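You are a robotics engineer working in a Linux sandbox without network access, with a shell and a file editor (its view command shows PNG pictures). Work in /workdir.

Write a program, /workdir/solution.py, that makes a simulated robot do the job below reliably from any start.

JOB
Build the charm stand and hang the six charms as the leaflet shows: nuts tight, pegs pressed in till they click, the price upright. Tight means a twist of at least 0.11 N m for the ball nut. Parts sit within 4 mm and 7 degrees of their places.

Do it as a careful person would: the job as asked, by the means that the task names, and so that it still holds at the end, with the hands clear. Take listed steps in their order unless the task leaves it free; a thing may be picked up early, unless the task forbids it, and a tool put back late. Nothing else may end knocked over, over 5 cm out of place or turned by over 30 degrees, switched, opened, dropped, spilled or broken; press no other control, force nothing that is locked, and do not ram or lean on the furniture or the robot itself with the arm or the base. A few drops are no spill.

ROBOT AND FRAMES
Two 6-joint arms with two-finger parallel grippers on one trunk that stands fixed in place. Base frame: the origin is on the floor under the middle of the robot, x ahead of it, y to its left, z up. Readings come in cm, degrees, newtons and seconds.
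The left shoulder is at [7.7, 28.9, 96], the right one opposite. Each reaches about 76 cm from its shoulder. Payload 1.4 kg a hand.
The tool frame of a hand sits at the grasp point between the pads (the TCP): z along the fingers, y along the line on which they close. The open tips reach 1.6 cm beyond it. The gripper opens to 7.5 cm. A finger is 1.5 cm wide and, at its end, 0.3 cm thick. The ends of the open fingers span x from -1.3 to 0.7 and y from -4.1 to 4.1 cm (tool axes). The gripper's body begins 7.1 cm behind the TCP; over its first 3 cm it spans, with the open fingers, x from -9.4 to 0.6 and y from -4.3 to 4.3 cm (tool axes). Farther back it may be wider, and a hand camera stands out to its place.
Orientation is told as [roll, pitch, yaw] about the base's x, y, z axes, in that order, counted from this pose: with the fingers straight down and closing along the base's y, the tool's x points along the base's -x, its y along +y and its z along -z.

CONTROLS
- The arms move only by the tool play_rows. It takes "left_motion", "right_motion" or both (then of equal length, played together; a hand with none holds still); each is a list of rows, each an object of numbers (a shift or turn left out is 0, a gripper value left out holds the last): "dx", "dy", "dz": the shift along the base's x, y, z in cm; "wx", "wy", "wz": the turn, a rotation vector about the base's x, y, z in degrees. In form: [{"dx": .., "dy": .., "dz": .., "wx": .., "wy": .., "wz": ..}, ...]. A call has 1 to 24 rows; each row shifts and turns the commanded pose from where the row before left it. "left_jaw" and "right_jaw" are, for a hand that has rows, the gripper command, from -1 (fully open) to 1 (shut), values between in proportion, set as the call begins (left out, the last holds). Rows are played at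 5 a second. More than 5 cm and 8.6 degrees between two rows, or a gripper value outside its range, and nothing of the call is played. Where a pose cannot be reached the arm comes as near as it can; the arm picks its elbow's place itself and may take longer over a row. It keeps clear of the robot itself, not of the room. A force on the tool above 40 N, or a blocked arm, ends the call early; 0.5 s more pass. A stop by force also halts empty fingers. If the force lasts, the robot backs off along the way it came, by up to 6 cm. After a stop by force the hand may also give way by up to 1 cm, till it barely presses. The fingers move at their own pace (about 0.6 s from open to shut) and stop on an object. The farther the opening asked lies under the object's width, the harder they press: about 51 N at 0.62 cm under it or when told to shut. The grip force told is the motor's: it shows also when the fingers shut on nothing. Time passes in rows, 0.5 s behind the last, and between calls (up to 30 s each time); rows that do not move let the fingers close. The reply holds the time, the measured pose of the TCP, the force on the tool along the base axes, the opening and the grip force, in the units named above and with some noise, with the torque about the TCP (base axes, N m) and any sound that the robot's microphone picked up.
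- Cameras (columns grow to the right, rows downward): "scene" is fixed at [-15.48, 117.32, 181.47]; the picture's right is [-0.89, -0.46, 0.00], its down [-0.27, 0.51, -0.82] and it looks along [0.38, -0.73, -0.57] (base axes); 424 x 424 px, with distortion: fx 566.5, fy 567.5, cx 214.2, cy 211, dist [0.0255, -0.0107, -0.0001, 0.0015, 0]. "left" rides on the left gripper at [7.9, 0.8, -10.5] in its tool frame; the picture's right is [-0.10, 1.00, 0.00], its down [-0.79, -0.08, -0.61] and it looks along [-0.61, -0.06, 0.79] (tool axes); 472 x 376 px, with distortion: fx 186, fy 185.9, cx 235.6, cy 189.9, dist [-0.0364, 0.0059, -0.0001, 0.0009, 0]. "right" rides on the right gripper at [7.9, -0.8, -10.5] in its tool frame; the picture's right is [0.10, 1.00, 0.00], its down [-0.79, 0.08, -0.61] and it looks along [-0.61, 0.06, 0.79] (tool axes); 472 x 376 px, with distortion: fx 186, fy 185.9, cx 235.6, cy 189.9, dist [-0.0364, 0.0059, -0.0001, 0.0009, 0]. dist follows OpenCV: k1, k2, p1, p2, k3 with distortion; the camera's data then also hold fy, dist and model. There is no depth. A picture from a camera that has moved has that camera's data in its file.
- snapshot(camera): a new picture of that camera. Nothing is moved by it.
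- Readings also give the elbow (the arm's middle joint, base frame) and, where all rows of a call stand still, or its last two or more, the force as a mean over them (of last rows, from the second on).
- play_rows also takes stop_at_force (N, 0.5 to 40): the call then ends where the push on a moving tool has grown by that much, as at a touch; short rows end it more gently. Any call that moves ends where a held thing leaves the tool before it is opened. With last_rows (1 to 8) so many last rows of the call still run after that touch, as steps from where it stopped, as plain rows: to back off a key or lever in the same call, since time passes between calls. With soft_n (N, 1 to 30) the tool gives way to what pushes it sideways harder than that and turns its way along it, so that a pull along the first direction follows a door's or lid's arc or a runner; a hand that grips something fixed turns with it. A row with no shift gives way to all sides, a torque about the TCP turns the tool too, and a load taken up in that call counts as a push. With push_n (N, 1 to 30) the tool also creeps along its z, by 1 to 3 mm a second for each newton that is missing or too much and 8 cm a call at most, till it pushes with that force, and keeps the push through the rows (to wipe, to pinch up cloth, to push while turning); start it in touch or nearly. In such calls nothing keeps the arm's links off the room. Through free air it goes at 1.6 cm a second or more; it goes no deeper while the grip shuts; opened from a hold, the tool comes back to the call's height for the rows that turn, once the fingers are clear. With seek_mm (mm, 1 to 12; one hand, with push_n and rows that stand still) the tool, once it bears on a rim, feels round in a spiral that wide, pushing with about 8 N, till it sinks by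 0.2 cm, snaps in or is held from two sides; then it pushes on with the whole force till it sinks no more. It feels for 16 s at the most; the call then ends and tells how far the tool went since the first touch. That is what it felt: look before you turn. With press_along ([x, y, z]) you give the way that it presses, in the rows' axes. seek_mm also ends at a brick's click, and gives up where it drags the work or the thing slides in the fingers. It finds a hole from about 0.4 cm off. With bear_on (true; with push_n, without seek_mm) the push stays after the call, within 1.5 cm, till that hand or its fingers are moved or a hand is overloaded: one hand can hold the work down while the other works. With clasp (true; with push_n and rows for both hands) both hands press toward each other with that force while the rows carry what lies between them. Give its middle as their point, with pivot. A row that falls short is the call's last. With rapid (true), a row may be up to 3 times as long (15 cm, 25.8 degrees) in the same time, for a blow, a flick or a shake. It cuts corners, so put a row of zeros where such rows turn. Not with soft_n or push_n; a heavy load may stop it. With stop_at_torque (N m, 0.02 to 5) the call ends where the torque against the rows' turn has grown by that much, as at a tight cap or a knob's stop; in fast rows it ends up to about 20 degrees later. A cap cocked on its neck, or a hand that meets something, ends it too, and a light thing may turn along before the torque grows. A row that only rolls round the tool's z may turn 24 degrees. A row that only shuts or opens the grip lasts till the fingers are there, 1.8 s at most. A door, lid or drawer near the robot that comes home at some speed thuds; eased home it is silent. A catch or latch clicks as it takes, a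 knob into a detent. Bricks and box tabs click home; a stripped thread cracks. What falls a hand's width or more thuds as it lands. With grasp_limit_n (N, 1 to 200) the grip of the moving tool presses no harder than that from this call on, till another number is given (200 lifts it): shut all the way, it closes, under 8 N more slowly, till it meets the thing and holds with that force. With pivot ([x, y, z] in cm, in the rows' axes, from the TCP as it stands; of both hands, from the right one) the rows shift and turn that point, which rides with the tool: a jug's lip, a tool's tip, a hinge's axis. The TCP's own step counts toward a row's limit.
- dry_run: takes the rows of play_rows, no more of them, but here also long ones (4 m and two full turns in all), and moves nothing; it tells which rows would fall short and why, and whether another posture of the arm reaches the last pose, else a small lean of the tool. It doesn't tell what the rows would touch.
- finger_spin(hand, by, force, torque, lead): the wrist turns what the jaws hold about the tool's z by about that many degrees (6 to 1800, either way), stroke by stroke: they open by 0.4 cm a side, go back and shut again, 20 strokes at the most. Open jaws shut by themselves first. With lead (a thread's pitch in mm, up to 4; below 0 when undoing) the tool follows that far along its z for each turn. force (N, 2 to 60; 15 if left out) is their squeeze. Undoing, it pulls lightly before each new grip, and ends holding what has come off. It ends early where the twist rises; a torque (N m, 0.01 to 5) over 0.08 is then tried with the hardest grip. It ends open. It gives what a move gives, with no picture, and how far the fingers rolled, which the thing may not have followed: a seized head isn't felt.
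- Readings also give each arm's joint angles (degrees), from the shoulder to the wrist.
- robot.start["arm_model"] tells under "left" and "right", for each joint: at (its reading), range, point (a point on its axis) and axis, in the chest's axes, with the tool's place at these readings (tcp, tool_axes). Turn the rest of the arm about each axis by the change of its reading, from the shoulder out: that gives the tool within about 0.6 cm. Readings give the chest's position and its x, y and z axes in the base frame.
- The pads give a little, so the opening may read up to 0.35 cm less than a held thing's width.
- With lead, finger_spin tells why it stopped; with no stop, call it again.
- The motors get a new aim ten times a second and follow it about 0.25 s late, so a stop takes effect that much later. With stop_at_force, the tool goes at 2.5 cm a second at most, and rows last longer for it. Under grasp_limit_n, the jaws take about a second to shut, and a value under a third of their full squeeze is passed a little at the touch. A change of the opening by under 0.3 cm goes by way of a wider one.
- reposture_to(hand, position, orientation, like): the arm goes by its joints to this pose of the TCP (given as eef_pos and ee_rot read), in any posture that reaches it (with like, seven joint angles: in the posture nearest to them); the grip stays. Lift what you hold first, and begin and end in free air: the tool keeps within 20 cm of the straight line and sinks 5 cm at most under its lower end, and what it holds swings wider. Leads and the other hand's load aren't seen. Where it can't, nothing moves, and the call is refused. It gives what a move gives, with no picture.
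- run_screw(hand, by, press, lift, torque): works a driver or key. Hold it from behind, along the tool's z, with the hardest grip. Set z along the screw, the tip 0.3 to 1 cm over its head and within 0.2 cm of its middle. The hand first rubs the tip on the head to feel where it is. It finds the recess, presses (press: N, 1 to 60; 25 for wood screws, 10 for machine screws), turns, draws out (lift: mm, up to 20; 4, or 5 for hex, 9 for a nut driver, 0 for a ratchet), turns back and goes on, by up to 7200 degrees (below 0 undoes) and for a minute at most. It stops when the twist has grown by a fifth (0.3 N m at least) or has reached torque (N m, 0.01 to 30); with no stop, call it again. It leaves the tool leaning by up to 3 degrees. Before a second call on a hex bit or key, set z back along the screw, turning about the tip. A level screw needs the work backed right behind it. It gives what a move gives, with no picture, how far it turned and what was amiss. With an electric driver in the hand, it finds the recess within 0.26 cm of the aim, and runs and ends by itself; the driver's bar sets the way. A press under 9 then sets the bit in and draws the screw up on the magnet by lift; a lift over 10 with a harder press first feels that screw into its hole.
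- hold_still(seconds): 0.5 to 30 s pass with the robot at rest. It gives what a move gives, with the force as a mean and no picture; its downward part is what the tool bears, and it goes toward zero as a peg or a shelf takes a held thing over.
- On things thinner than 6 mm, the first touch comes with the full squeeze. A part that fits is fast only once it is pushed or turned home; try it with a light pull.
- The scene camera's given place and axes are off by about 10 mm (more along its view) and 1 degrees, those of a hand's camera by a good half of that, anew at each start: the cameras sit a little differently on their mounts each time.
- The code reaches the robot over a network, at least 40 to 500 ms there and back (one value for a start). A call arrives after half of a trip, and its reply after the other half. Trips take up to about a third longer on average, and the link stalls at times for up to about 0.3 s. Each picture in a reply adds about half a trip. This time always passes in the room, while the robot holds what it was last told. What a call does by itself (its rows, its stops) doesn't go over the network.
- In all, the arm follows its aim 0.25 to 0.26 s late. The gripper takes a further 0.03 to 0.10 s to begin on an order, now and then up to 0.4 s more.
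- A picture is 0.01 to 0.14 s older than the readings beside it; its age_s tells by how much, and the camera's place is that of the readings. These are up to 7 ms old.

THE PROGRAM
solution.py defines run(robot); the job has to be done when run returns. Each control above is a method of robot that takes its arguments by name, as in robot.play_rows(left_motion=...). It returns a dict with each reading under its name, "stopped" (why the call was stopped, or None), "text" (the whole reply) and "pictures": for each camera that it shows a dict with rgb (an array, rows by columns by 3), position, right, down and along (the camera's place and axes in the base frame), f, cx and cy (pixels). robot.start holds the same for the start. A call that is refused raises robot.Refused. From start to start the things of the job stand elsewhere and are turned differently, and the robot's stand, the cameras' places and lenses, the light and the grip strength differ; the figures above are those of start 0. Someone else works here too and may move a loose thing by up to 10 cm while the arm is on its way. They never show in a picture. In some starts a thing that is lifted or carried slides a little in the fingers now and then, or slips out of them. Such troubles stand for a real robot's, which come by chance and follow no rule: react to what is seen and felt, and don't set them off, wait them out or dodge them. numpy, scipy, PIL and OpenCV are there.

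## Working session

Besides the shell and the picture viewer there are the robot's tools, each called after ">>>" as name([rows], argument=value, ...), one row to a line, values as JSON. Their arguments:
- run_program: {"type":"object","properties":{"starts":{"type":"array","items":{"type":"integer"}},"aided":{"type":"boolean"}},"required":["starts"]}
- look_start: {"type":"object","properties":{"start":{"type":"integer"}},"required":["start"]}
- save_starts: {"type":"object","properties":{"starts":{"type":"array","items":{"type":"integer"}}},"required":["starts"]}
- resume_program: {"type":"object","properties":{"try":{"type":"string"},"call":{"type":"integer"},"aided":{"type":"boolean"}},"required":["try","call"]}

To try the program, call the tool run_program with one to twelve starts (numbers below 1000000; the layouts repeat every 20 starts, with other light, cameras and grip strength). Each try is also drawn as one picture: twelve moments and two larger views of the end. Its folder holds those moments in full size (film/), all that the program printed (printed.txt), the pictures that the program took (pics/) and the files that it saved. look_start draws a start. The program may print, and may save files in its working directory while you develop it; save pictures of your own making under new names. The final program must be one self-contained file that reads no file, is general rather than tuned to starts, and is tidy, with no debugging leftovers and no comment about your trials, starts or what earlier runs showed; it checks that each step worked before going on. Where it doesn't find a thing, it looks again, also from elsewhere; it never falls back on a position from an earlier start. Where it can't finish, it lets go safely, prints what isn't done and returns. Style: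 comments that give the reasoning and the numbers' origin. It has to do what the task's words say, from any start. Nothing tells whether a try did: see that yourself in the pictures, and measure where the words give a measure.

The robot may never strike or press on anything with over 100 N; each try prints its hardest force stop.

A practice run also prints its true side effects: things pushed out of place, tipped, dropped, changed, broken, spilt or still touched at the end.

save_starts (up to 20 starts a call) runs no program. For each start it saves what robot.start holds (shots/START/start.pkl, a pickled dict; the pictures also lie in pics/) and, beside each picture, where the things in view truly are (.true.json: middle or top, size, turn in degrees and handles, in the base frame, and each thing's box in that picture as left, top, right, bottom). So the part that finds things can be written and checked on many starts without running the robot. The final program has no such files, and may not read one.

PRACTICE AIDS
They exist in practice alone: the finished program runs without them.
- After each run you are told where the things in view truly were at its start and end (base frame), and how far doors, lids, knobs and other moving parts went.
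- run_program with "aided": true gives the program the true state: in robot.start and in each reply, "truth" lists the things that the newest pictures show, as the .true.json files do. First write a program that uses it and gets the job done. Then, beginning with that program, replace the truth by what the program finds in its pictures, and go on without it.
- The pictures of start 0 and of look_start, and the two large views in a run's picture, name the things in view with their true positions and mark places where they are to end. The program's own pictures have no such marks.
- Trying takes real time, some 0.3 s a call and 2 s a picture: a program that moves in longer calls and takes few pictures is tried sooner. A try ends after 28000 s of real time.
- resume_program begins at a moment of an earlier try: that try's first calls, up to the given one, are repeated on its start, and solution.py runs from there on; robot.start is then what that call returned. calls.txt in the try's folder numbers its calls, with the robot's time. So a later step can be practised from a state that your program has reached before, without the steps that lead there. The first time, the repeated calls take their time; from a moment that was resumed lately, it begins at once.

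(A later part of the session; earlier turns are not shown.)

```bash
cd /workdir && cat src/60_grips.py src/65_looking.py
```

```text
# ---------------------------------------------------------------- choosing grips
# The stand is near the end of the arms' reach, so a grip that lifts a part often can't fit
# it. All grips are tried at both ends, and where none does for both, the part changes hands.

Grip = namedtuple("Grip", "pose width cost taken", defaults=[False])  # the tool's pose in the part's frame
Hold = namedtuple("Hold", "cost hand grip turn approach")             # a grip on the part, turned in itself
GAP = 2.0    # the fingers come and go this much wider than the part
APPROACH = 4.0
LIFT = 3.5 * Z  # frees every part from its rack
CHANGE = 2.0    # what a change of hands costs, against the strain of a hold


def grips_at(point, axis, width, cost=0.0, depths=(0.0,)):
    """All grips that close along an axis, with the point that far beyond the middle of the pads."""
    for y, z, depth in itertools.product((axis, -axis), circle(axis, 72 if 0 < abs(axis[2]) < 0.5 else 36)[0], depths):
        R = np.column_stack([np.cross(y, z), y, z])
        yield Grip(pose(point - R @ [-0.35 + 0.45 * depth, 0, depth], R), width, cost + 0.5 * depth)


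def spins(axis, count):
    return np.array([pose(R=rot(axis * 360 * i / count)) for i in range(count)])


# Where each kind of part may be held: point, closing axis, width, cost and depths. From the front the
# header is held by its upper rear and lower front edge, so that the lower finger slopes up over the pegs.
GRIP_PLACES = {
    "post": [((0, 0, z), Y, 1.8, cost, (0.0, 0.7, 1.2)) for z, cost in ((4, 0), (5.5, 0), (6.6, 0.1), (7.5, 0.2), (11.9, 0.6))],
    "rail": [((0, y, 1.6), X, 1.8, abs(y) / 8, (0.6,)) for y in (0, 3.5, -3.5)]
    + [((0, y, 1.2), Z, RAIL_HEIGHT, abs(y) / 4) for y in (0, 2, -2)],
    "nut": [((0, 0, 1.3), Y, 2.6, 0, (1.1,)), ((0, 0, 1.55), rot(15 * X) @ Y, 2.6, 2, (1.1,))],
    "price": [((0, 0, 3.6), Y, 6.0, 0.5, (0.3,)), ((0, 0, 3.8), X, 0.5, 0, (0.6,))]
    + [((0, y, 3.4), X, 0.5, 0.5, (0.6,)) for y in (2, -2)],
    "header": [((0, y, 3.3), X, 1.0, abs(y) / 5, (0.4,)) for y in (0, 4.6, -4.6)]
    + [((0, y, HEADER_HEIGHT / 2), rot(20 * Y) @ Z, 4.57, abs(y) / 5, (0.7,)) for y in (0, 1.5, -1.5)],
    "peg": [((-4.3, 0, 0), Y, 1.4, 0, (1.15,))],
    "charm": [((0, 0, 0), rot(tilt * X) @ Y, 2 * RING, abs(tilt) / 12, (0.6,)) for tilt in (0, 24, -24)]
    + [((0, 0, -3.5), X, 0.8, 1, (0.6,))],
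}
# The turns that leave a part looking the same.
SYMMETRY = {"post": spins(Z, 4), "rail": spins(Z, 1), "nut": spins(Z, 24), "price": spins(Z, 1),
            "header": spins(Z, 1), "peg": spins(X, 24), "charm": spins(Z, 2)}


def strain(spare):
    """The cost of a posture that is that near to the end of a joint's range."""
    return np.maximum(1 - spare / 25, 0) ** 2 * 3


def cheapest(starts, ends):
    """The best pair of holds with the same hand and grip, or None."""
    pairs = [(a, b) for a in starts for b in ends if a.hand == b.hand and a.grip is b.grip]
    return min(pairs, key=lambda pair: pair[0].cost + pair[1].cost, default=None)


def grips_of(holds):
    return list({id(hold.grip): hold.grip for hold in holds}.values())


class Grips(Routes):
    """Finds the grips that reach, and the chain of them from where a part is to where it goes."""

    def __init__(self, robot):
        super().__init__(robot)
        self.known_grips = {}
        self.whim = 0.0                # after a failure, chance has this much say in the choice of a hold
        self.spots = np.zeros((0, 3))  # places on the table that are known to be free

    def grips(self, name):
        """The grips in which nothing but the pads touches the part."""
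        shape = self[name].shape
        if shape not in self.known_grips:
            part = Obstacles([(shape, np.eye(4))])
            self.known_grips[shape] = [
                grip for place in GRIP_PLACES[kind_of(name)] for grip in grips_at(*place)
                if part.room(self.gripper("left", grip.pose, grip.width + 0.5)) > 0.12
                and part.room(self.gripper("left", grip.pose, 0)[:1]) > 0.7]
        return self.known_grips[shape]

    def holds(self, name, place, out, grips=None, hands=HANDS, dislike=None, slack=GAP):
        """The ways to hold a part at a place and all along the shift out, the cheapest first.

        There has to be room for the fingers to open by slack. A grip that is yet to be taken needs more to spare."""
        grips = grips or self.grips(name)
        turns = SYMMETRY[kind_of(name)]
        others = self.obstacles(HANDS, [self[name]])
        part = Obstacles([(self[name].shape, place)])
        poses = (place @ turns)[None] @ np.array([grip.pose for grip in grips])[:, None]
        corners = np.vstack([apply(T, shape.corners) for shape, T in self.gripper("left", np.eye(4), 3)])
        above = (poses[..., 2, :3] @ corners.T).min(-1) + poses[..., 2, 3] > TABLE
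        found = []
        for hand in hands:
            q = self.aim_at(hand, poses)
            spare = np.minimum(leeway(q), leeway(self.aim_at(hand, pose(out) @ poses)))
            costs = strain(spare) + strain((q[..., 2] - JOINT_MIN[2]) / 2) + (dislike(hand, poses) if dislike else 0)
            for grip, row, cost, fine in zip(grips, poses, costs, spare * above):
                fine = fine > (2 if grip.taken else 7)
                for i in np.flatnonzero(fine)[np.argsort(cost[fine])[:10]]:
                    room, approach = self.way_in(hand, row[i], grip, slack, out, others, part)
                    if approach is not None:
                        total = cost[i] + grip.cost + 4 * (1 - room) ** 2 + self.whim * self.random.random()
                        found.append(Hold(total, hand, grip, turns[i], approach))
                        break
        return sorted(found, key=lambda hold: hold.cost)

    def starts(self, name):
        return self.holds(name, self[name].pose, LIFT)

    def way_in(self, hand, T, grip, slack, out, others, part):
        """The room that the open hand has at T, and the best shift by which to come and go, if there is one."""
        opening, least = min(grip.width + slack, OPEN), -0.05 if grip.taken else 0.2
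        room = others.room(self.arm(hand, self.aim_at(hand, T), opening))
        if room > least:
            shut = [others.room(self.gripper(hand, shifted(T, shift), grip.width)) for shift in (out, 0)]
            room = min(room, shut[0], shut[1] + 0.1)
        if room > least:
            for approach in (-T[:3, 2], unit(unit(out) - T[:3, 2]), unit(out)):
                approach = APPROACH * unit(approach - (approach @ T[:3, 1]) * T[:3, 1])
                steps = [self.gripper(hand, shifted(T, share * approach), opening) for share in (0.4, 1)]
                if norm(approach) > 1 and leeway(self.aim_at(hand, shifted(T, approach))) > 15 * least and all(
                        others.room(step) > room - 0.1 and part.room(step) > least * slack for step in steps):
                    return room, approach
        return 0, None

    def meeting(self, name, giver, given, taken, margin):
        """Where in the air the other hand can take the part over with the grip taken, or None."""
        taker = OTHER[giver]

        part = Obstacles([(self[name].shape, np.eye(4))])
        for hand, still, other in ((giver, given, taken), (taker, taken, given)):
            holding = Obstacles(self.gripper(hand, still.pose, still.width))
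            if holding.room(self.gripper(OTHER[hand], other.pose, other.width)) < margin:
                return None
            for back in (0, 1.5, APPROACH):
                step = self.gripper(OTHER[hand], other.pose @ pose(-back * Z), min(other.width + GAP, OPEN))
                if holding.room(step) < margin or part.room(step) < margin / 2:
                    return None
        places = np.tile(np.eye(4), (2500, 1, 1))
        places[:, :3, :3] = Rotation.random(len(places), random_state=self.random).as_matrix()
        places[:, :3, 3] = self.random.uniform([34, -12, 86], [52, 12, 108], (len(places), 3))
        places = places @ pose(-given.pose[:3, 3])
        postures = [self.aim_at(hand, places @ grip.pose @ pose(-back * Z))
                    for back in (0, APPROACH) for hand, grip in ((giver, given), (taker, taken))]
        spare = np.min([leeway(q) for q in postures], 0)
        others = self.obstacles(HANDS, [self[name]])
        for i in np.argsort(-spare)[:min((spare > 8).sum(), 12)]:
            arms = self.arm(giver, postures[0][i], given.width), self.arm(taker, postures[1][i], OPEN)
            if others.room([*arms[0], *arms[1], (self[name].shape, places[i])], 3) > 2.5 and all(
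                    Obstacles(a[:2]).room(b, 3) > 2.5 for a, b in (arms, arms[::-1])):
                return places[i]
        return None

    def passes(self, name, starts, ends, dearest=np.inf, margin=0.8):
        """The cheapest start, and a grip and place at which the other hand takes over for one of the ends."""
        pairs = [(a, b) for a in starts for b in ends if a.hand != b.hand and a.cost + b.cost < dearest]
        turns = SYMMETRY[kind_of(name)]
        for start, end in sorted(pairs, key=lambda pair: pair[0].cost + pair[1].cost)[:3000]:
            for turn in turns[::math.ceil(len(turns) / 4)]:
                taken = end.grip._replace(pose=turn @ end.grip.pose)
                place = self.meeting(name, start.hand, start.grip, taken, margin)
                if place is not None:
                    return start, taken, place
        return None

    def resting_places(self, name):
        """Where a nut or a peg can be left for a moment: on what, and its pose there."""
        if kind_of(name) == "nut":
            return [(None, pose(spot)) for spot in self.spots[self.clearance(self.spots + Z, [self[name]]) > 4]]
        rack = self["peg rack"]
        taken = [peg.local[1, 3] for peg in self.family(rack)[1:]]
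        return [(rack, pose(p)) for p in RACKS["peg rack"].values() if all(abs(p[1] - y) > 1 for y in taken)]

    def relay(self, name, starts, ends):
        """A start, and a hold and a place at which it can be set down and taken up again for one of the ends."""
        best = np.inf, None
        for base, local in self.resting_places(name):
            place = base.pose @ local if base else local
            pairs = [cheapest(holds, self.holds(name, place, LIFT, grips_of(holds))) if holds else None for holds in (starts, ends)]
            if all(pairs):
                cost = sum(hold.cost for pair in pairs for hold in pair)
                best = min(best, (cost, (*pairs[0], (base, local))), key=lambda pair: pair[0])
        return best[1]

    def chain_of(self, name, starts, ends):
        """The hold to begin with, and the first change of grip after it with its place, if one is needed."""
        direct = cheapest(starts, ends)
        if kind_of(name) in ("nut", "peg"):  # they are too small for four fingers
            found = None if direct else self.relay(name, starts, ends)
        else:
            found = self.passes(name, starts, ends, direct[0].cost + direct[1].cost - CHANGE if direct else np.inf)
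        if found or direct:
            return found or (direct[0], None, None)
        found = starts and starts[0].grip.taken and self.passes(name, starts, ends, margin=0.45)
        # There and back again, by way of any grip from which an end can be taken.
        for i, hand in itertools.product(self.random.permutation(len(self.grips(name)))[:150], HANDS):
            if found:
                return found
            middle = [Hold(0, hand, self.grips(name)[i], None, None)]
            found = self.passes(name, middle, [end for end in ends if end.hand != hand][:5]) and self.passes(name, starts[:5], middle)
        found = found or self.passes(name, starts, ends, margin=0.3)
        if not found:
            raise Failed("no way to hold it")
        return found
# ---------------------------------------------------------------- looking round

# Where the hands look from, as TCP, heading and lean: first from over the table's near
# edge, then to the sides and down behind the racks.
VIEWS = [("left", (30, 22, 104), -10, 25), ("right", (30, -22, 104), 5, 25),
         ("right", (32, -33, 104), -25, 18), ("left", (37, 30, 102), 5, 14),
         ("right", (36, -14, 100), 5, 16), ("left", (52, 24, 103), -5, 30), ("left", (36, 8, 102), -35, 16),
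         ("right", (48, -28, 102), 0, 25), ("left", (60, 30, 100), -15, 35)]
LONG_AXIS = {"post": Z, "rail": Y}


def parallax(rays):
    """How unsure a spot's place is when it is seen along these rays, each to half a pixel or 0.0027 radians."""
    squares = (rays ** 2).sum(-1)[..., None, None]
    told = ((np.eye(3) - rays[..., None] * rays[..., None, :] / squares) / squares).sum(-3)
    return 0.0027 * np.sqrt(np.trace(np.linalg.inv(told + 1e-5 * np.eye(3)), axis1=-2, axis2=-1))


class Looking(Grips):
    """Finds the kit and keeps up with it."""

    def __init__(self, robot):
        super().__init__(robot)
        self.seated = set()

    def accord(self, thing):
        """How well the last picture bore out a thing and what it carries; 1 if it showed too little.

        Long edges still agree when a thing has slid along them, so the worse direction counts."""
        family = self.family(thing)
        tally = sum(part.tally for part in family)
        return min((hits / seen for seen, hits in tally.T if seen >= 6 * len(family) ** 0.5), default=1.0)

    def tallied(self, things):
        """How many of their edges' points the last picture could show, and how many it bore out."""
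        return sum(thing.tally.sum(1) for thing in things)

    def strayed(self, pic, thing):
        """The new pose of a loose thing that the picture shows elsewhere, or None."""
        family, (x, y) = self.family(thing), thing.pose[:2, 3]
        nut = kind_of(thing.name) == "nut"
        places = table_grid(0.6 if nut else 1.0, (x - 12, x + 12), (y - 12, y + 12))
        places = places[self.clearance(places + Z, [thing]) > 1.0]
        headings = [0] if nut else heading(thing.pose) + np.arange(-18, 19, 6)
        T, rating = self.search(pic, [thing] + [part for part in family if part is not thing], places, headings)
        log("   strayed?", thing.name, self.accord(thing), rating, T is not None and gap(T, thing.pose))  #D
        if rating > (0.65 if nut else 0.45) and gap(T, thing.pose)[0] > 0.7:
            return flat(*T[:2, 3], heading(T))
        return None

    def slid(self, pic, thing):
        """The shift by which a long part has slid along itself, or None. Only its ends and holes can tell."""
        marks, axis = self.marks(pic, [thing]), LONG_AXIS[kind_of(thing.name)]
        shifts = np.outer(np.arange(-40, 41) * 0.12, axis)
        moved = np.tile(marks, (len(shifts), 1))
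        moved[:, :3] += np.repeat(shifts, len(marks), 0)
        uv, normal, *_ = self.linearise(pic, [thing], moved)
        hits = (pic.match(moved, uv, normal, np.full(len(moved), 1.3))[1] > 0.2).reshape(len(shifts), -1).sum(1)
        best = (hits - 0.8 * np.abs(shifts @ axis)).argmax()
        log("   slid?", thing.name, hits[40], hits[best], shifts[best] @ axis)  #D
        return shifts[best] if hits[best] > hits[40] + 4 and norm(shifts[best]) > 0.4 else None

    def follow(self, pic, wary=False):
        """Corrects the estimate by a picture. Where that fits badly, bolder explanations are tried."""
        things, before = list(self.things.values()), self.state()

        def try_out(about, change, *args):
            nonlocal before
            after, (seen, hits) = self.state(), self.tallied(about)
            self.restore(before)
            change(*args)
            changed = self.state()
            self.fit(pic, things)
            more_seen, more_hits = self.tallied(about) - (seen, hits)
            if more_hits > 2 and 2 * more_hits - more_seen > 9 + 0.08 * seen:
                log("   BETTER", about[0].name if about is not things else "refit", hits, seen, self.tallied(about), about[0].pose[:2, 3])  #D
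                before = changed
            else:
                self.restore(after)

        self.fit(pic, things)
        if self.tallied(things) @ (1, -2) > 0:
            try_out(things, self.doubt, self.tools[pic.hand], 5 * SLACK)
        for thing in things:
            if thing.parent is None and self.accord(thing) < (0.7 if wary else 0.4):
                T = self.strayed(pic, thing)
                if T is not None:
                    try_out(self.family(thing), self.put, thing.name, None, T, ON_TABLE)
            free = thing.parent is None or thing.parent in self.tools.values()
            if free and kind_of(thing.name) in LONG_AXIS and thing.agreement > 0.4 and self.tallied([thing]) @ (1, -1) > 7:
                shift = self.slid(pic, thing)
                if shift is not None:
                    spread = 0.3 * ON_TABLE if thing.parent is None else [0.2, 0.2, 0.2, 1, 1, 1]
                    try_out([thing], self.put, thing.name, thing.parent, thing.local @ pose(shift), spread)

    def look(self, hand, wanted=(), wary=False):
        """Takes a picture, searches it for the wanted things and corrects the estimate by it."""
        pic = self.picture(hand)
        if hand not in self.seated and self.width[hand] > 7 and self.seat(pic):
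            self.seated.add(hand)
        loose = [self[name] for name in LOOSE if name in self.things]
        if loose and self.uncertainty(loose[0], self.eyes[hand])[3:].max() > 2:
            self.aim(pic, list(self.things.values()))
        for name in wanted:
            self.discover(pic, name)
        # Pictures from nearly the same place share their errors, so some doubt has to come back.
        for thing in self.things.values():
            self.cov[thing.rows, thing.rows] += self.surprise(thing) * 0.03 ** 2
        dump(self, pic)  #D
        self.follow(pic, wary)
        show(self, pic)  #D
        return pic

    def glance(self, *hands):
        """Looks with these hands, or both; each thing's tally is then that of all the pictures."""
        tallies = []
        for hand in hands or HANDS:
            self.look(hand)
            tallies.append([thing.tally for thing in self.things.values()])
        for thing, tally in zip(self.things.values(), np.sum(tallies, 0)):
            thing.tally = tally

    def doubt_after(self, hand, T, thing, other, points):
        """How unsure the thing's points would be against other after a look with the tool at T."""
        joints, pic = self.joints[hand], self.pictures[hand]
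        things = [t for t in self.things.values() if t.under(self.root(thing)) or t.under(self.root(other))]
        joints.read(self.aim_at(hand, T))
        marks = self.marks(pic, things)
        cov = self.cov.copy()
        cov[self.tools[hand].rows, self.tools[hand].rows] += np.diag(SLACK ** 2)
        if len(marks):
            _, _, depth, _, J = self.linearise(pic, things, marks)
            owner = marks[:, 12].astype(int)
            weight = 1 / ((0.3 ** 2 + (0.02 * pic.f[0] / depth) ** 2) * (1 + np.bincount(owner)[owner] / 30))
            cov = np.linalg.solve(np.eye(len(cov)) + cov @ (J.T * weight) @ J, cov)
        joints.read(self.q[hand])
        J = np.vstack([(carry(pose(-np.asarray(point))) @ self.relative(other, thing))[:3] for point in points])
        return math.sqrt(np.trace(J @ cov @ J.T) / len(points))

    def watch(self, hand, thing, other, points, anew=False):
        """Takes a hand to where its camera tells most about the thing's points against other; anew, from another side."""
        spot = apply(thing.pose, points).mean(0)
        eyes = []
        for yaw, lean, distance, aside, below in self.random.uniform([-90, 0, 14, -0.7, 0.1], [90, 80, 45, 0.7, 0.7], (2000, 5)):
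            # The gripper fills the other half of the picture.
            eyes.append(tool((0, 0, 0), yaw, lean) @ self.mounts[hand])
            eyes[-1][:3, 3] = spot - distance * eyes[-1][:3, :3] @ unit([aside, -below, 1])
        poses, rays = np.array(eyes) @ inv(self.mounts[hand]), spot - np.array(eyes)[:, :3, 3]
        # One camera judges distance badly, so this one should look across the other's sight.
        sights = [spot - self.eyes[h].pose[:3, 3] for h in (hand, OTHER[hand])]
        blur = parallax(np.stack([rays, rays * 0 + sights[1]], 1)) * thing.under(self.tools[OTHER[hand]])
        postures = self.aim_at(hand, poses)
        fine = (leeway(postures) > 6) & (unit(rays) @ unit(sights[0]) < (0.9 if anew else 2))
        if kind_of(thing.name) == "peg":
            fine &= unit(rays)[:, 2] < -0.34  # in a level view it would merge with the pegs that are in
        order = np.argsort(blur + 0.06 * self.random.random(len(blur)))
        obstacles = self.obstacles([hand])
        free = (i for i in order[fine[order]] if obstacles.room(self.arm(hand, postures[i], OPEN), 4) > 3.5)
        ranked = sorted(itertools.islice(free, 40), key=lambda i: blur[i] + self.doubt_after(hand, poses[i], thing, other, points))
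        for i in ranked[:3]:
            with contextlib.suppress(NoWay):
                log("  watch", blur[i], self.doubt_after(hand, poses[i], thing, other, points), rays[i])  #D
                return self.travel(hand, poses[i], OPEN)

    def room(self):
        """The room's frame, which the racks are roughly square to."""
        headings = [heading(self[name].pose) for name in LOOSE[1:5] if name in self.things]
        return flat(0, 0, 45 * round(np.median(headings or 0) / 45), 0)

    def views(self):
        """Takes the hands to one view after another, the second time round a little elsewhere; yields the hand."""
        for scatter, (hand, place, yaw, lean) in itertools.product((0, 1), VIEWS):
            shift, turn = self.random.uniform(-1, 1, (2, 3)) * scatter * [[7, 7, 3], [20, 8, 0]]
            with contextlib.suppress(NoWay):
                self.travel(hand, tool(place + shift, yaw + heading(self.room()) + turn[0], lean + turn[1]))
                yield hand

    def survey(self):
        """Looks from one place after another until each loose thing has been found and seen again."""
        proof = dict.fromkeys(LOOSE, 0)
        self.glide({hand: [self.aim_at(hand, tool(*view))] for hand, *view in VIEWS[:2]})
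        for i, hand in enumerate(self.views()):
            pic = self.look(hand, [name for name in LOOSE if name not in self.things], wary=True)
            for name in [name for name in LOOSE if name in self.things and self[name].seen > 8]:
                accord = min(self.accord(self[name]), self[name].agreement)
                proof[name] = proof[name] + 1 if accord > 0.45 else min(proof[name] - 1, 1) if accord < 0.25 else proof[name]
                if proof[name] < 1 and accord < 0.25:
                    self.forget(name)
                    proof[name] = 0
            if "charm rack" in self.things:
                self.sort_charms(pic)
            log("survey", i, proof)  #D
            if i > 2 and min(proof.values()) > 1:
                break
        missing = [name for name in LOOSE if name not in self.things]
        if missing:
            raise Failed("not found: " + ", ".join(missing))
        self.take_stock()

    def take_stock(self):
        """Enters what isn't kit: the room, and the leaflet behind the plinth."""
        room, rack = self.room(), self["charm rack"]
        self.furnish(room, min(WALL, apply(inv(room) @ rack.pose, rack.shape.corners)[:, 1].min() - 4))
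        plinth = self["plinth"].pose
        if plinth[:3, 0] @ plinth[:3, 3] < 0:
            plinth = plinth @ pose(R=rot(180 * Z))
        # The leaflet leans back from 6 cm or more behind the plinth's middle, and behind any nut that lies there.
        nuts = apply(inv(plinth), [self[name].pose[:3, 3] for name in LOOSE[5:]])
        behind = max([6.5] + [x + 5 for x, y, _ in nuts if abs(y) < 21])
        self.fixed.append((bare_box((0, -17, 0), (3, 17, 25)), plinth @ pose(behind * X, rot(15 * Y))))
        self.spots = apply(self["rail"].pose, np.outer(np.arange(-14, 15, 4), Y))
```

```bash
cd /workdir && cat src/70_handling.py
```

```text
# ---------------------------------------------------------------- taking and passing parts

# The posts are a loose fit. Each is apt to lean sideways, lean back and rise by about this much.
WOBBLE = np.array([[0, 0, 0, 1.2, 0, 0], [0, 0, 0, 0, 2.0, 0], [0, 0, 0.15, 0, 0, 0]])
SEATED = np.array([0.03, 0.03, 0.05, 0.4, 0.4, 0.7])  # how exactly a part lies in its seat
AT_REST = {"post": np.array([0.035, 0.035, 0.03, 0.12, 0.12, 2.5]), "rail": np.array([0.05, 0.05, 0.03, 0.08, 0.4, 0.2])}


class Handling(Looking):
    """Picks parts up and passes them from hand to hand."""

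    def __init__(self, robot):
        super().__init__(robot)
        self.homes = {}  # the parts that are on the stand, and the poses that they should have there
        self.held = {}   # each hand's width round its part
        self.flaws = []  # what has to be left imperfect
        self.origins = {}  # on what each part was, and where, before it was picked up

    def holder(self, name):
        return next((hand for hand in HANDS if self[name].parent is self.tools[hand]), None)

    def grip_on(self, name):
        return Grip(inv(self[name].local), self.width[self.holder(name)], 0, True)

    def jostle(self, thing, by):
        """Allows for a thing's having been pushed by about that much, with all that it stands on."""
        root = self.root(thing)
        if root.name in LOOSE:
            self.doubt(root, ON_TABLE * by)
        if thing.name in self.homes and thing.name != "price":
            self.sway(self.frame() if "rail" in self.homes else [thing], min(by / 0.45, 0.9))

    def frame(self):
        return [self[name] for name in self.homes if kind_of(name) in AT_REST]

    def sway(self, parts, share):
        """Renews that share of the doubt about how the posts stand. Each takes its end of the rail along."""
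        for part in parts:
            self.fade(part, self.homes[part.name], math.sqrt(1 - share ** 2))
            self.doubt(part, AT_REST[kind_of(part.name)] * share)
        for post in [part for part in parts if part.name != "rail"]:
            for wobble in WOBBLE * share:
                mode = np.zeros(len(self.cov))
                mode[post.rows] = wobble
                if "rail" in self.homes:
                    top = (carry(pose(-POST * Z)) @ wobble)[:3]
                    turn = np.degrees(np.cross(np.sign(post.local[1, 3]) * Y, top)) / (2 * POST_Y)
                    mode[self["rail"].rows] = [*top / 2, *turn + wobble[4] / 2 * Y]
                self.cov += np.outer(mode, mode)

    def rest(self):
        """Left alone, the posts stand upright on their shoulders."""
        for part in self.frame():
            self.put(part.name, part.parent, self.homes[part.name], AT_REST[kind_of(part.name)])

    def settle(self, hand, T, within, tries=3):
        """Goes to T, and again while the tool comes to rest too far off. Returns by how much it is off."""
        for _ in range(tries):
            self.move(hand, T)
            miss = gap(self.tools[hand].pose, T)[0]
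            if miss < within:
                break
            if miss > 0.7:
                self.resync(hand)
        return miss

    def clasp(self, name, hand, grip):
        """Shuts the fingers on a part, which then rides on this hand."""
        self.jaws(hand, 0, grasp_limit_n=200)
        log("  clasp", name, hand, self.width[hand], "of", grip.width)  #D
        # Round a peg they read 0.15 cm less than its head; more means that their tips have the rack's ribs.
        most = grip.width + (-0.03 if kind_of(name) == "peg" else 0.4)
        if kind_of(name) == "peg" and self.width[hand] > most:
            self.jaws(hand, grip.width + GAP)
            self.withdraw(hand, -0.35 * self[name].pose[:3, 0])
            self.jaws(hand, 0)
        self.jostle(self[name], 0.2)
        if not max(grip.width - 0.4, 0.12) < self.width[hand] < most:
            raise Failed("the fingers missed it")
        self.held[hand] = self.width[hand]
        # The pads have squared the part and brought it to their middle.
        G = inv(self[name].pose) @ self.tools[hand].pose
        axis = grip.pose[:3, 1]
        G = turned(G, np.degrees(np.cross(G[:3, 1], axis)), G[:3, 3])
        G = shifted(G, axis * (axis @ (grip.pose[:3, 3] - G[:3, 3])))
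        self.put(name, self.tools[hand], inv(G), np.zeros(6))
        self.loosen(name, 2.5 if kind_of(name) == "peg" else 1)  # a round head rolls and swivels between the pads

    def feel(self, name):
        """Makes sure that a part is still between the fingers."""
        hand = self.holder(name)
        if self.width[hand] < max(self.held[hand] - 0.45, 0.08):
            self.forget(name)
            raise Failed("it has slipped out")

    def loosen(self, name, by):
        """Allows for a held part's having slid or swivelled between the pads."""
        thing = self[name]
        A = carry(inv(thing.local)) * IN_FINGERS * by
        self.cov[thing.rows, thing.rows] += A @ A.T

    def reach_in(self, name, hand, grip, approach):
        """Brings the open hand round a part, by way of a look from the shift approach."""
        def target():
            return self[name].pose @ grip.pose

        def check():
            before = target()
            self.look(hand)
            log("  CHECK", name, self[name].seen, self[name].agreement)  #D
            if gap(before, target())[0] > 1.5:
                raise Failed("it has been moved")

        self.travel(hand, shifted(target(), approach), grip.width + GAP)
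        check()
        self.exits[hand] = approach
        self.move(hand, shifted(target(), 0.5 * approach))
        check()
        if self.settle(hand, target(), 0.25) > 0.7:
            raise Failed("the fingers don't get round it")
        log("  at grip", (inv(target()) @ self.tools[hand].pose)[:3, 3], rotvec(inv(target()) @ self.tools[hand].pose))  #D

    def pick(self, name, hold):
        hand, grip = hold.hand, hold.grip._replace(pose=hold.turn @ hold.grip.pose)
        rack, local = self[name].parent, self[name].local
        self.origins[name] = rack, local
        self.reach_in(name, hand, grip, hold.approach)
        self.clasp(name, hand, grip)
        low = self[name].pose
        self.exits[hand] = LIFT
        self.withdraw(hand, LIFT)
        self.look(hand)
        rise = self[name].pose[2, 3] - low[2, 3]
        log("  PICKED", name, self[name].seen, self[name].agreement, rise)  #D
        if rack and self.width[hand] < 0.08:
            self.put(name, rack, local, 3 * IN_RACK)
            raise Failed("it has slipped out")
        self.feel(name)
        if rise < 0.9 and rack:
            # It has slid far down the fingers and is still in its slot, so it is put back.
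            self.withdraw(hand, -rise * Z, 0.4)
            self.jaws(hand, grip.width + GAP)
            self.put(name, rack, local, 3 * IN_RACK)
            raise Failed("it has slid in the fingers")
        if rise < 2.6:
            self.withdraw(hand, LIFT - rise * Z)

    def grab(self, name, hold, force):
        """Takes hold of a part that stays where it is."""
        self.reach_in(name, hold.hand, hold.grip._replace(pose=hold.turn @ hold.grip.pose), hold.approach)
        self.jaws(hold.hand, 0, grasp_limit_n=force)
        self.jostle(self[name], 0.3)
        if abs(self.width[hold.hand] - hold.grip.width) > 0.5:
            raise Failed("the fingers missed it")

    def leave(self, hand, approach, slack=GAP):
        """Opens the fingers and draws them away from the stand."""
        self.ease(hand)
        self.jaws(hand, self.width[hand] + slack, grasp_limit_n=200)
        self.exits[hand] = approach
        self.withdraw(hand, approach)
        del self.exits[hand]
        self.busy.discard(hand)
        self.jostle(self["plinth"], 0.3)
        self.rest()

    def hand_over(self, name, grip, place):
        giver = self.holder(name)
        taker = OTHER[giver]
        self.travel(giver, place @ inv(self[name].local))
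        self.feel(name)
        self.look(giver)
        self.reach_in(name, taker, grip, -APPROACH * (place @ grip.pose)[:3, 2])
        self.clasp(name, taker, grip)
        self.jaws(giver, self.width[giver] + GAP)
        self.exits[giver] = -APPROACH * self.tools[giver].pose[:3, 2]
        self.withdraw(giver, self.exits[giver])
        self.exits.clear()
        self.look(taker)
        self.park(giver)

    def set_down(self, name, hold, base, local):
        hand = hold.hand

        def above(height):
            return shifted((base.pose @ local if base else local) @ hold.turn, height * Z) @ inv(self[name].local)

        self.travel(hand, above(2.0))
        self.feel(name)
        for height in (0.9, 0.3):
            self.look(hand)
            self.settle(hand, above(height), 0.12)
        self.move(hand, above(-0.2), pace=0.4, free=False)
        self.ease(hand)
        self.jaws(hand, self.width[hand] + GAP)
        self.put(name, base, local if base else flat(*self[name].pose[:2, 3], 0), [0.3, 0.3, 0, 0, 0, 0])
        self.withdraw(hand, hold.approach)
        self.look(hand)
        self.park(hand)

    def lay_down(self, hand):
        """Lets go of the hand's load where it lies lowest on a free part of the table."""
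        obstacles, back = self.obstacles([hand]), inv(self.tools[hand].pose)
        load = [(thing.shape, back @ thing.pose) for thing in self.load(hand)]
        options = []
        for spot, *angles in itertools.product(self.spots[::2], range(-90, 91, 30), range(0, 91, 15), range(-90, 91, 30)):
            T = tool(spot, *angles)
            part = [(shape, T @ local) for shape, local in load]
            heights = [apply(B, shape.corners)[:, 2] for shape, B in part + self.gripper(hand, T, self.width[hand] + GAP)]
            rise = TABLE + 0.4 - np.concatenate(heights).min()
            options.append((heights[0].mean() + rise, shifted(T, rise * Z)))
        for _, T in sorted(options, key=lambda option: option[0]):
            q = self.aim_at(hand, T)
            if leeway(q) > 8 and obstacles.room(self.arm(hand, q, OPEN)[:3] + [(shape, T @ local) for shape, local in load]) > 0.3:
                self.travel(hand, shifted(T, LIFT))
                self.withdraw(hand, -LIFT, 0.6)
                self.jaws(hand, self.width[hand] + GAP)
                self.forget(self.load(hand)[0].name)
                return self.withdraw(hand, 2 * LIFT)
        raise Failed("no room to lay it down")
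```

```bash
cd /workdir && cat src/75_fitting.py src/80_nuts.py
```

```text
# ---------------------------------------------------------------- putting parts in

# Where a part goes: on which thing, its pose there, the way out and how deep it goes in.
# Each of its leading points, the tips, has a mouth: a point on some thing.
# Let go there, it settles by so much.
Seat = namedtuple("Seat", "base local out depth tips mouths settles", defaults=[0.0])
HOVER = 0.5
PITCH, THREAD = 0.1, 0.62  # the studs' M6 thread, and how far a nut goes on it
DROP = RING - 0.24 - 0.4  # a ring of 0.24 cm wire sinks by this much onto a peg of 0.4 cm radius
HANG = 1.8   # how far from the rail the leaflet shows the charms
CATCH = 0.1  # about how far off its middle a chamfered hole still takes a part


class Fitting(Handling):
    """Brings a part to its seat and feels it in."""

    def goal(self, seat):
        return self[seat.base].pose @ seat.local

    def outward(self, seat):
        return self[seat.base].pose[:3, :3] @ seat.out

    def offsets(self, name, seat):
        """From each mouth to its tip."""
        return apply(self[name].pose, seat.tips) - [apply(self[thing].pose, point) for thing, point in seat.mouths]

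    def heights(self, name, seat):
        return self.offsets(name, seat) @ self.outward(seat)

    def tool_for(self, name, seat, height, aside=0):
        """The tool's pose that has the tips that far before their mouths."""
        goal = self.goal(seat)
        mouths = [apply(self[thing].pose, point) for thing, point in seat.mouths]
        shift = np.mean(mouths - apply(goal, seat.tips), axis=0) + height * self.outward(seat) + aside
        return shifted(goal, shift) @ inv(self[name].local)

    def end_holds(self, name, seat, lift=0.0, **limits):
        """The holds in which the part can be brought to within lift of its seat."""
        out = self.outward(seat)
        return self.holds(name, shifted(self.goal(seat), lift * out), (seat.depth + 1.5 - lift) * out, **limits)

    def fetch(self, name, seat, **limits):
        """Gets the part into a hand that can fit it, and returns that hold."""
        ends = self.end_holds(name, seat, **limits)
        # A grip with which the step has just failed is given up readily, a new one reluctantly.
        for bias in (4 * self.whim, -1, -5, -9, -99, -99):
            hand, fitting = self.holder(name), []
            if hand:
                starts = [Hold(0, hand, self.grip_on(name), np.eye(4), None)]
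                if hand in limits.get("hands", HANDS):
                    fitting = self.end_holds(name, seat, **{**limits, "grips": [starts[0].grip], "hands": [hand]})
            else:
                starts = self.starts(name)
            start, change, place = self.chain_of(name, starts, ends + [end._replace(cost=end.cost + bias) for end in fitting])
            log("PLAN", name, start.hand, start.cost, start.grip.pose[:3, 3], start.grip.pose[:3, 2], type(change).__name__, [end.cost for end in fitting])  #D
            if not hand:
                self.pick(name, start)
            elif not change:
                self.relabel(name, inv(fitting[0].turn))
                return fitting[0]
            elif isinstance(change, Hold):
                self.set_down(name, change, *place)
            else:
                self.hand_over(name, change, place)
        raise Failed("no grip for its place")

    def relabel(self, name, turn):
        """Counts a symmetric part as turned in itself."""
        thing, A = self[name], carry(inv(turn))
        thing.local = thing.local @ turn
        self.cov[thing.rows] = A @ self.cov[thing.rows]
        self.cov[:, thing.rows] = self.cov[:, thing.rows] @ A.T

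    def tip_motions(self, name, seat):
        """How each tip moves with each joint."""
        hand = self.holder(name)
        _, points, axes = self.joints[hand].links(self.q[hand])
        return [np.radians(np.cross(axes, tip - points)).T for tip in apply(self[name].pose, seat.tips)]

    def landing(self, name, seat, error):
        """Where the tips will meet their mouths, and how that changes with each joint.

        From above they come by the shoulder alone, which is the smoothest joint."""
        out, motions, places = self.outward(seat), [], []
        for J, offset in zip(self.tip_motions(name, seat), self.offsets(name, seat) - error):
            way = J[:, 1] if out[2] > 0.7 else out
            project = np.eye(3) - np.outer(way, out) / (way @ out)
            motions.append(project @ J)
            places.append(project @ offset)
        return np.vstack(motions), np.array(places)

    def line_up(self, name, seat, height, error, within=0.06):
        """Inches the tips in line with their mouths, and that far before them."""
        hand, out = self.holder(name), self.outward(seat)
        # The height matters less. A degree of tilt matters as much as 0.3 mm, and more on a long part.
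        weight = max(0.03, 0.006 * self[name].shape.solids[0][2])
        for attempt in range(10):
            J, places = self.landing(name, seat, error)
            high = (self.offsets(name, seat) - error) @ out - height
            log("    line", places.ravel(), high)  #D
            J = np.vstack([J, 0.3 * out @ self.tip_motions(name, seat), weight * jacobian(hand, self.q[hand])[3:]])
            tilt = weight * rotvec(self[name].pose @ inv(self.goal(seat)))
            step = surest_step(J, np.hstack([places.ravel(), 0.3 * high, tilt]), self.q[hand])
            lined = np.linalg.norm(places, axis=1).max() < within * (1 + attempt / 6)
            if not step.any() or lined and -0.25 < high.mean() < (0.5 if out[2] > 0.7 else 0.2) and norm(tilt) < 0.15:
                return
            self.inch(hand, step)

    def dip(self, name, seat, by):
        """Lowers the part by the shoulder, with the other joints braced against the touch."""
        hand, J = self.holder(name), np.mean(self.tip_motions(name, seat), axis=0)
        self.inch(hand, np.eye(6)[1] * by / -J[2, 1], -0.5 * np.tanh(J[2] / 0.1))

    def bear_down(self, name, seat, error):
        """Lowers the tips to 0.7 cm past their mouths, or till they bear on the rims with a newton, and rubs them there."""
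        told = (self.offsets(name, seat) - error)[:, 2].max()
        for _ in range(3):
            # Tips that are still high may only have been held back by the shoulder's friction.
            step = told + 0.7 + 0.5 * max((self.offsets(name, seat) - error)[:, 2].max() - 0.1, 0) * (told < 0)
            if step < 0.12:
                break
            self.dip(name, seat, step)
            told = -0.7
        self.wiggle(self.holder(name))

    def guesses(self, name, seat, count=500):
        """Errors that the estimate of the tips may have, most of all along each camera's sight."""
        thing = self[name]
        J = np.vstack([thing.pose[:3, :3] @ (carry(pose(-np.asarray(tip))) @ self.relative(self[base], thing))[:3]
                       for tip, (base, _) in zip(seat.tips, seat.mouths)])
        errors = self.random.multivariate_normal(np.zeros(len(J)), 0.5 * J @ self.cov @ J.T, count).reshape(count, -1, 3)
        sights = unit([apply(thing.pose, seat.tips).mean(0) - eye.pose[:3, 3] for eye in self.eyes.values()])
        return errors + self.random.normal(size=(count, 1, 5)) @ np.vstack([0.11 * sights, 0.06 * np.eye(3)])

    def bring(self, name, seat, height):
        """Carries the part to that far before its opening."""
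        hand, before = self.holder(name), self.goal(seat)
        self.travel(hand, self.tool_for(name, seat, height))
        self.feel(name)
        self.look(hand)
        self.exits[hand] = (seat.depth + 1) * self.outward(seat)
        if gap(before, self.goal(seat))[0] > 1.5:
            raise Failed("the stand has been moved")

    def hover(self, name, seat):
        """Brings the part to its opening, and the other hand's camera to where it sees that best."""
        other = OTHER[self.holder(name)]
        self.bring(name, seat, 1.8)
        self.watch(other, self[name], self[seat.base], seat.tips)
        self.look(other)

    def review(self, name, seat, by=0.1):
        """Looks with both cameras at a part that may have pushed the stand by that much, and returns its offsets."""
        self.feel(name)
        self.jostle(self[seat.mouths[0][0]], by)
        self.loosen(name, 0.25)
        self.glance()
        return self.offsets(name, seat)

    def peck(self, name, seat, error):
        """Lowers the tips past their mouths. Returns which went in; unless all did, it rises again."""
        self.bear_down(name, seat, error)
        offsets = self.review(name, seat)
        # A part that sticks in the mouth looks much like one on the rim, so that gets a second nudge.
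        if -0.42 < (offsets - error)[:, 2].max() < -0.15:
            self.dip(name, seat, 0.5)
            self.wiggle(self.holder(name))
            offsets = self.review(name, seat)
        sunk = ((offsets - error)[:, 2] < -0.36) & (np.linalg.norm(offsets[:, :2], axis=1) < 0.9)
        if not sunk.all():
            self.dip(name, seat, -HOVER - 0.2)
            self.rest()
        return sunk, offsets

    def enter(self, name, seat, probe):
        """Probes with the part until it goes into its opening, and returns how far aside it then seems to be.

        Each miss rules out the errors with which it would have gone in, and tells the rim's height.
        After three misses the other hand looks from elsewhere."""
        hand, out = self.holder(name), self.outward(seat)

        def chance(misses):
            """That a tip goes in when it lands so far off."""
            return np.exp(-0.5 * (np.linalg.norm(np.cross(misses, out), axis=-1) / CATCH) ** 2)

        self.move(hand, self.tool_for(name, seat, HOVER + 0.2))
        for attempt in range(9):
            if attempt in (3, 6):
                self.doubt(self[name], [0.15, 0.15, 0.15, 0, 0, 0])
                self.watch(OTHER[hand], self[name], self[seat.base], seat.tips, anew=True)
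                self.look(OTHER[hand])
            if attempt % 3 == 0:
                self.glance()
                errors = self.guesses(name, seat)
                odds, near = np.ones(len(errors)), chance(errors[:, None] - errors).min(-1)
            best = near[(near @ odds).argmax()] * odds
            error = np.tensordot(best / best.sum(), errors, 1)
            self.line_up(name, seat, HOVER, error)
            log("  lined", self.offsets(name, seat).ravel(), self.uncertainty(self[name], self[seat.base], seat.tips[0])[:3], "elbow", self.q[hand][2])  #D
            landing = self.landing(name, seat, error)[1] + error
            sunk, offsets = probe(name, seat, error)
            log("PECK", name, attempt, sunk, error.ravel(), offsets.ravel(), truth(name.split()[0])[:2])  #D
            if sunk.all():
                return offsets.mean(0) - (offsets.mean(0) @ out) * out
            caught = chance(landing - errors)
            odds *= np.where(sunk, caught + 0.05, 1 - 0.8 * caught).prod(1)
            odds *= np.exp(-0.5 * (((offsets - errors) @ out)[:, ~sunk].min(1) / (0.06 * (1 + attempt % 3))) ** 2) + 0.01
        raise Failed("it doesn't go in")

    def let_go(self, name, seat, hold, slack=GAP, short=0.0):
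        """Leaves the part that far short of its seat, draws the hand away and sees whether the part has stayed."""
        self.homes[name] = seat.local
        self.put(name, self[seat.base], shifted(seat.local, short * seat.out), SEATED)
        self.leave(hold.hand, hold.approach, slack)
        self.doubt(self[name], np.r_[np.abs(seat.out) * 0.3, 0, 0, 0])
        self.glance()
        log("PLACED", name, self[name].seen, self[name].agreement, (inv(seat.local) @ self[name].local)[:3, 3], rotvec(inv(seat.local) @ self[name].local), truth(name.split()[0])[:2], truth("plinth"))  #D
        self.rest()
        if self[name].seen > 15 and self[name].agreement < 0.2 and kind_of(name) != "peg":
            del self.homes[name]
            self.forget(name)
            raise Failed("it hasn't stayed")

    def shows(self, name, base, local):
        """Whether a close look finds a part at that pose; if so, it is entered there."""
        thing = self.put(name, base, local, [0.3, 0.3, 0.1, 1, 1, 1] if base else 0.5 * ON_TABLE)
        for hand in sorted(HANDS, key=lambda hand: norm(thing.pose[:3, 3] - arm_base(hand))):
            self.watch(hand, thing, self.root(thing), [0 * X])
            self.look(hand)
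            log("  SHOWS", name, base and base.name, thing.seen, thing.agreement)  #D
            if thing.seen > 15:
                break
        # Straight edges are found easily, on other things too, so more of them have to agree.
        if thing.seen > 8 and thing.agreement > (0.35 if kind_of(name) in ("nut", "peg", "charm") else 0.65):
            return True
        self.forget(name)
        return False

    def find(self, name, seat):
        """Looks for a part that has got away: in its seat, and where it came from."""
        if seat and self.shows(name, self[seat.base], shifted(seat.local, seat.settles * Z)):
            self.homes[name] = shifted(seat.local, min(seat.settles, 0) * Z)
        elif not self.shows(name, *self.origins[name]):
            raise Failed(f"the {name} is lost")

    def sink(self, name, seat, hold, aside):
        """Lowers a part that has entered, with a light push at the end. Its weight does the last millimetres."""
        self.move(hold.hand, self.tool_for(name, seat, -seat.depth, aside), pace=0.5, free=False)
        for _ in range(2):
            self.push({hold.hand: (-3 * self.outward(seat), apply(self[name].pose, seat.tips).mean(0))})
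            heights = self.review(name, seat, 0.15)[:, 2]
            log("  sunk", heights + seat.depth)  #D
            if heights.max() < 0.45 - seat.depth:
                return self.let_go(name, seat, hold)
            self.wiggle(hold.hand)
        raise Failed("it sticks")

    def tilted(self, seat, side, angle):
        """The seats of a part's two tips when it is tilted by an angle, so that the one on that side leads."""
        order = (0, 1) if side == "left" else (1, 0)
        tilt = turned(seat.local, (order[0] - order[1]) * angle * X, seat.local[:3, 3])
        return [seat._replace(local=tilt, tips=[seat.tips[k]], mouths=[seat.mouths[k]]) for k in order]

    def install(self, name, seat):
        hold = self.fetch(name, seat)
        self.hover(name, seat)
        self.sink(name, seat, hold, self.enter(name, seat, self.peck))

    def bridge(self, name, seat):
        """Both studs are seldom met at once, so the rail is tilted and goes on one after the other."""
        hold = self.fetch(name, seat)
        ends = self.tilted(seat, OTHER[hold.hand], 2.8)  # by 1.4 cm over its length
        self.hover(name, ends[0])
        self.enter(name, ends[0], self.peck)
        # The first post now leans wherever the rail goes.
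        post = ends[0].mouths[0][0]
        home = self.homes.pop(post)
        try:
            self.doubt(self[post], 1.5 * WOBBLE.sum(0))
            self.watch(OTHER[hold.hand], self[name], self[seat.base], ends[1].tips)
            aside = self.enter(name, ends[1], self.peck)
        finally:
            self.homes[post] = home
        self.rest()
        self.sink(name, seat, hold, aside)

    def slot_in(self, name, seat):
        """The slot is only 1 mm longer than the board, so one corner goes in first, and then against the slot's end."""
        hold = self.fetch(name, seat)
        corner = self.tilted(seat, hold.hand, 6)[0]
        (base, end), = corner.mouths
        inward = -np.sign(end[1]) * Y
        corner = corner._replace(mouths=[(base, end + 0.6 * inward)])
        self.hover(name, corner)
        aside = self.enter(name, corner, self.peck)
        # Aiming 0.7 cm past the end presses on it with about a newton, too little to move the stand.
        inward = self[base].pose[:3, :3] @ inward
        aside = aside - (aside @ inward + 0.7) * inward
        self.move(hold.hand, self.tool_for(name, corner, -0.5, aside - 0.6 * inward), pace=0.3, free=False)
        self.sink(name, seat, hold, aside)


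def post_seat(side):
    hole = (POST_X, side * POST_Y, PLINTH_TOP)
    return Seat("plinth", pose(hole), Z, TENON, [-TENON * Z], [("plinth", hole)])


def rail_seat(left, right):
    return Seat("plinth", pose((POST_X, 0, PLINTH_TOP + POST)), Z, STUD, [POST_Y * Y, -POST_Y * Y],
                [(post, (POST + STUD) * Z) for post in (left, right)])


def nut_seat(side):
    stud = (0, side * POST_Y, STUD)
    return Seat("rail", pose((0, side * POST_Y, RAIL_HEIGHT)), Z, STUD - RAIL_HEIGHT, [0 * Z], [("rail", stud)], THREAD)


def price_seat():
    return Seat("plinth", pose((SLOT_X, 0, PLINTH_TOP - SLOT_DEPTH)), Z, SLOT_DEPTH, [3 * Y, -3 * Y],
                [("plinth", (SLOT_X, y, PLINTH_TOP)) for y in (3, -3)])


def peg_seat(i):
    hole = (-0.9, peg_y(i), PEG_Z)
    return Seat("rail", pose(hole), -X, PIN, [PIN * X], [("rail", hole)])


def charm_seat(i):
    """The ring round the middle of its peg; its mouth is the peg's head."""
    return Seat("rail", pose((-0.9 - HANG, peg_y(i), PEG_Z)), -X, -PEG_END - HANG, [0 * X],
                [("rail", (-0.9 + PEG_END, peg_y(i), PEG_Z))], -DROP)


def header_seat():
    return Seat("rail", pose(RAIL_HEIGHT * Z), Z, DOWEL, [(0, y, -DOWEL) for y in (DOWEL_Y, -DOWEL_Y)],
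                [("rail", (0, y, RAIL_HEIGHT)) for y in (DOWEL_Y, -DOWEL_Y)])
# ---------------------------------------------------------------- the nuts
# The studs are too far off for the fingers to point down at them, so finger_spin is of no use.
# The hand lies nearly level instead and swings round the stud like a spanner.

NUT_MIDDLE, NUT_WIDTH = 1.1 * Z, 2.6
TIGHT = 0.16  # N m, safely over the 0.11 that is asked for


class Nuts(Fitting):
    """Starts the nuts on their studs and screws them down."""

    def catch_thread(self, name, seat, error):
        """Dips the nut onto the stud. If the thread has caught, the post follows a light pull."""
        self.bear_down(name, seat, error)
        low, before = self.review(name, seat), self[name].pose[2, 3]
        self.dip(name, seat, -0.7)
        self.jostle(self["rail"], 0.4)
        self.glance()
        rise = self[name].pose[2, 3] - before
        log("  pulled", low.ravel(), self.offsets(name, seat).ravel(), rise, truth("post"))  #D
        return (self.offsets(name, seat) - low)[:, 2] < rise / 2, low

    def start_nut(self, name, seat):
        hold = self.fetch(name, seat, lift=THREAD)
        self.hover(name, seat)
        self.enter(name, seat, self.catch_thread)
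        self.dip(name, seat, 0.8)
        self.let_go(name, seat, hold, short=THREAD)

    def spanner(self, name, yaw):
        return tool(apply(self[name].pose, NUT_MIDDLE), yaw, 83) @ pose((-0.05, 0, -0.3))

    def sweep(self, name):
        """The hand and the two headings of the widest swing round a nut, up to 90 degrees."""
        others, best = self.obstacles(HANDS), (0, None, [])
        for hand in HANDS:
            run = []
            for yaw in range(-150, 131, 5):
                q = self.aim_at(hand, self.spanner(name, yaw))
                run = run + [yaw] if leeway(q) > 12 and others.room(self.arm(hand, q, OPEN)[:3], 2) > 1.5 else []
                best = max(best, (len(run), hand, run), key=lambda found: found[0])
        count, hand, run = best
        if count < 5:
            raise Failed("out of reach")
        spare = max(run[-1] - run[0] - 90, 0) / 2
        return hand, run[-1] - spare, run[0] + spare

    def swing(self, hand, name, yaws, heights):
        """Commands that take the hand round the nut through these headings, at these heights over its grip."""
        poses = [shifted(self.spanner(name, yaw), height * Z) for yaw, height in np.broadcast(yaws, heights)]
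        return self.lead(hand, self.straight(hand, poses), 4.4)[0]

    def steady(self, hand, name):
        """The stand would turn with a tight nut, so this hand holds the other post if it can reach that."""
        post = max(POSTS, key=lambda post: gap(self[post].pose, self[name].pose)[0])
        for hold in self.holds(post, self[post].pose, 0 * Z, hands=[hand])[:1]:
            self.grab(post, hold, 12)
            self.busy.add(hand)
            return hold
        self.park(hand)
        return None

    def tighten(self, name):
        """Turns the nut clockwise until it is down and the twist has stopped the hand twice."""
        hand, first, last = self.sweep(name)
        nut, home = self[name], self.homes[name]
        steadying = self.steady(OTHER[hand], name)
        self.travel(hand, shifted(self.spanner(name, first), 2.5 * Z), NUT_WIDTH + GAP)
        self.exits[hand] = 2.5 * Z
        stops, misses, idle, sure = 0, 0, 0, False
        for stroke in range(45):
            if not sure or stroke % 3 == 0:
                self.look(hand)
            if gap(self.tools[hand].pose, self.spanner(name, first))[0] > 0.25:
                self.settle(hand, self.spanner(name, first), 0.25, 2)
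            # So light a grip slips before the thread can strip, but only well over the twist that is needed.
            self.jaws(hand, 0, grasp_limit_n=16 + 2 * min(idle, 3))
            turn, stopped, height = 0.0, False, nut.local[2, 3] - home[2, 3]
            if abs(self.width[hand] - NUT_WIDTH) < 0.35:
                before = self.tools[hand].pose
                stopped = self.play({hand: self.swing(hand, name, np.linspace(first, last, 10)[1:], 0)}, 1, stop_at_torque=TIGHT)
                turn = -rotvec(self.tools[hand].pose @ inv(before))[2]
            else:
                misses += 1
            log("STROKE", name, stroke, turn, stopped, self.width[hand], height, [(t[2], t[3]) for t in truth("nut")], truth("plinth"))  #D
            nut.local = shifted(home, max(height - PITCH * turn / 360, 0) * Z)
            stops += stopped and height < 0.15
            idle += height < 0.02 and turn > 0
            sure = turn > 0 and height > 0.08 and NUT_WIDTH - self.width[hand] < 0.25
            if stops > 1 or idle > 5 or misses > 5:
                break
            # The fingers open while the hand rests for three rows, and then go back over the rail.
            back = self.swing(hand, name, np.linspace(first - turn, first, 9)[[0, *range(9), 8]], [0.3, *[1.0] * 9, 0])
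            self.play({hand: [self.q[hand] + self.lag[hand].mean(0)] * 3 + back}, 2, {hand: NUT_WIDTH + GAP})
            self.jostle(nut, 0.15 if sure else 0.3)
            self.doubt(nut, [0, 0, 0.015, 0, 0, 0])
        self.leave(hand, 2.5 * Z)
        if steadying:
            self.leave(steadying.hand, steadying.approach)
        self.look(hand)
        if stops < 2 and idle < 6:
            raise Failed("it doesn't get tight")
        self.put(name, self["rail"], home, SEATED * [1, 1, 1, 0, 0, 0])
```

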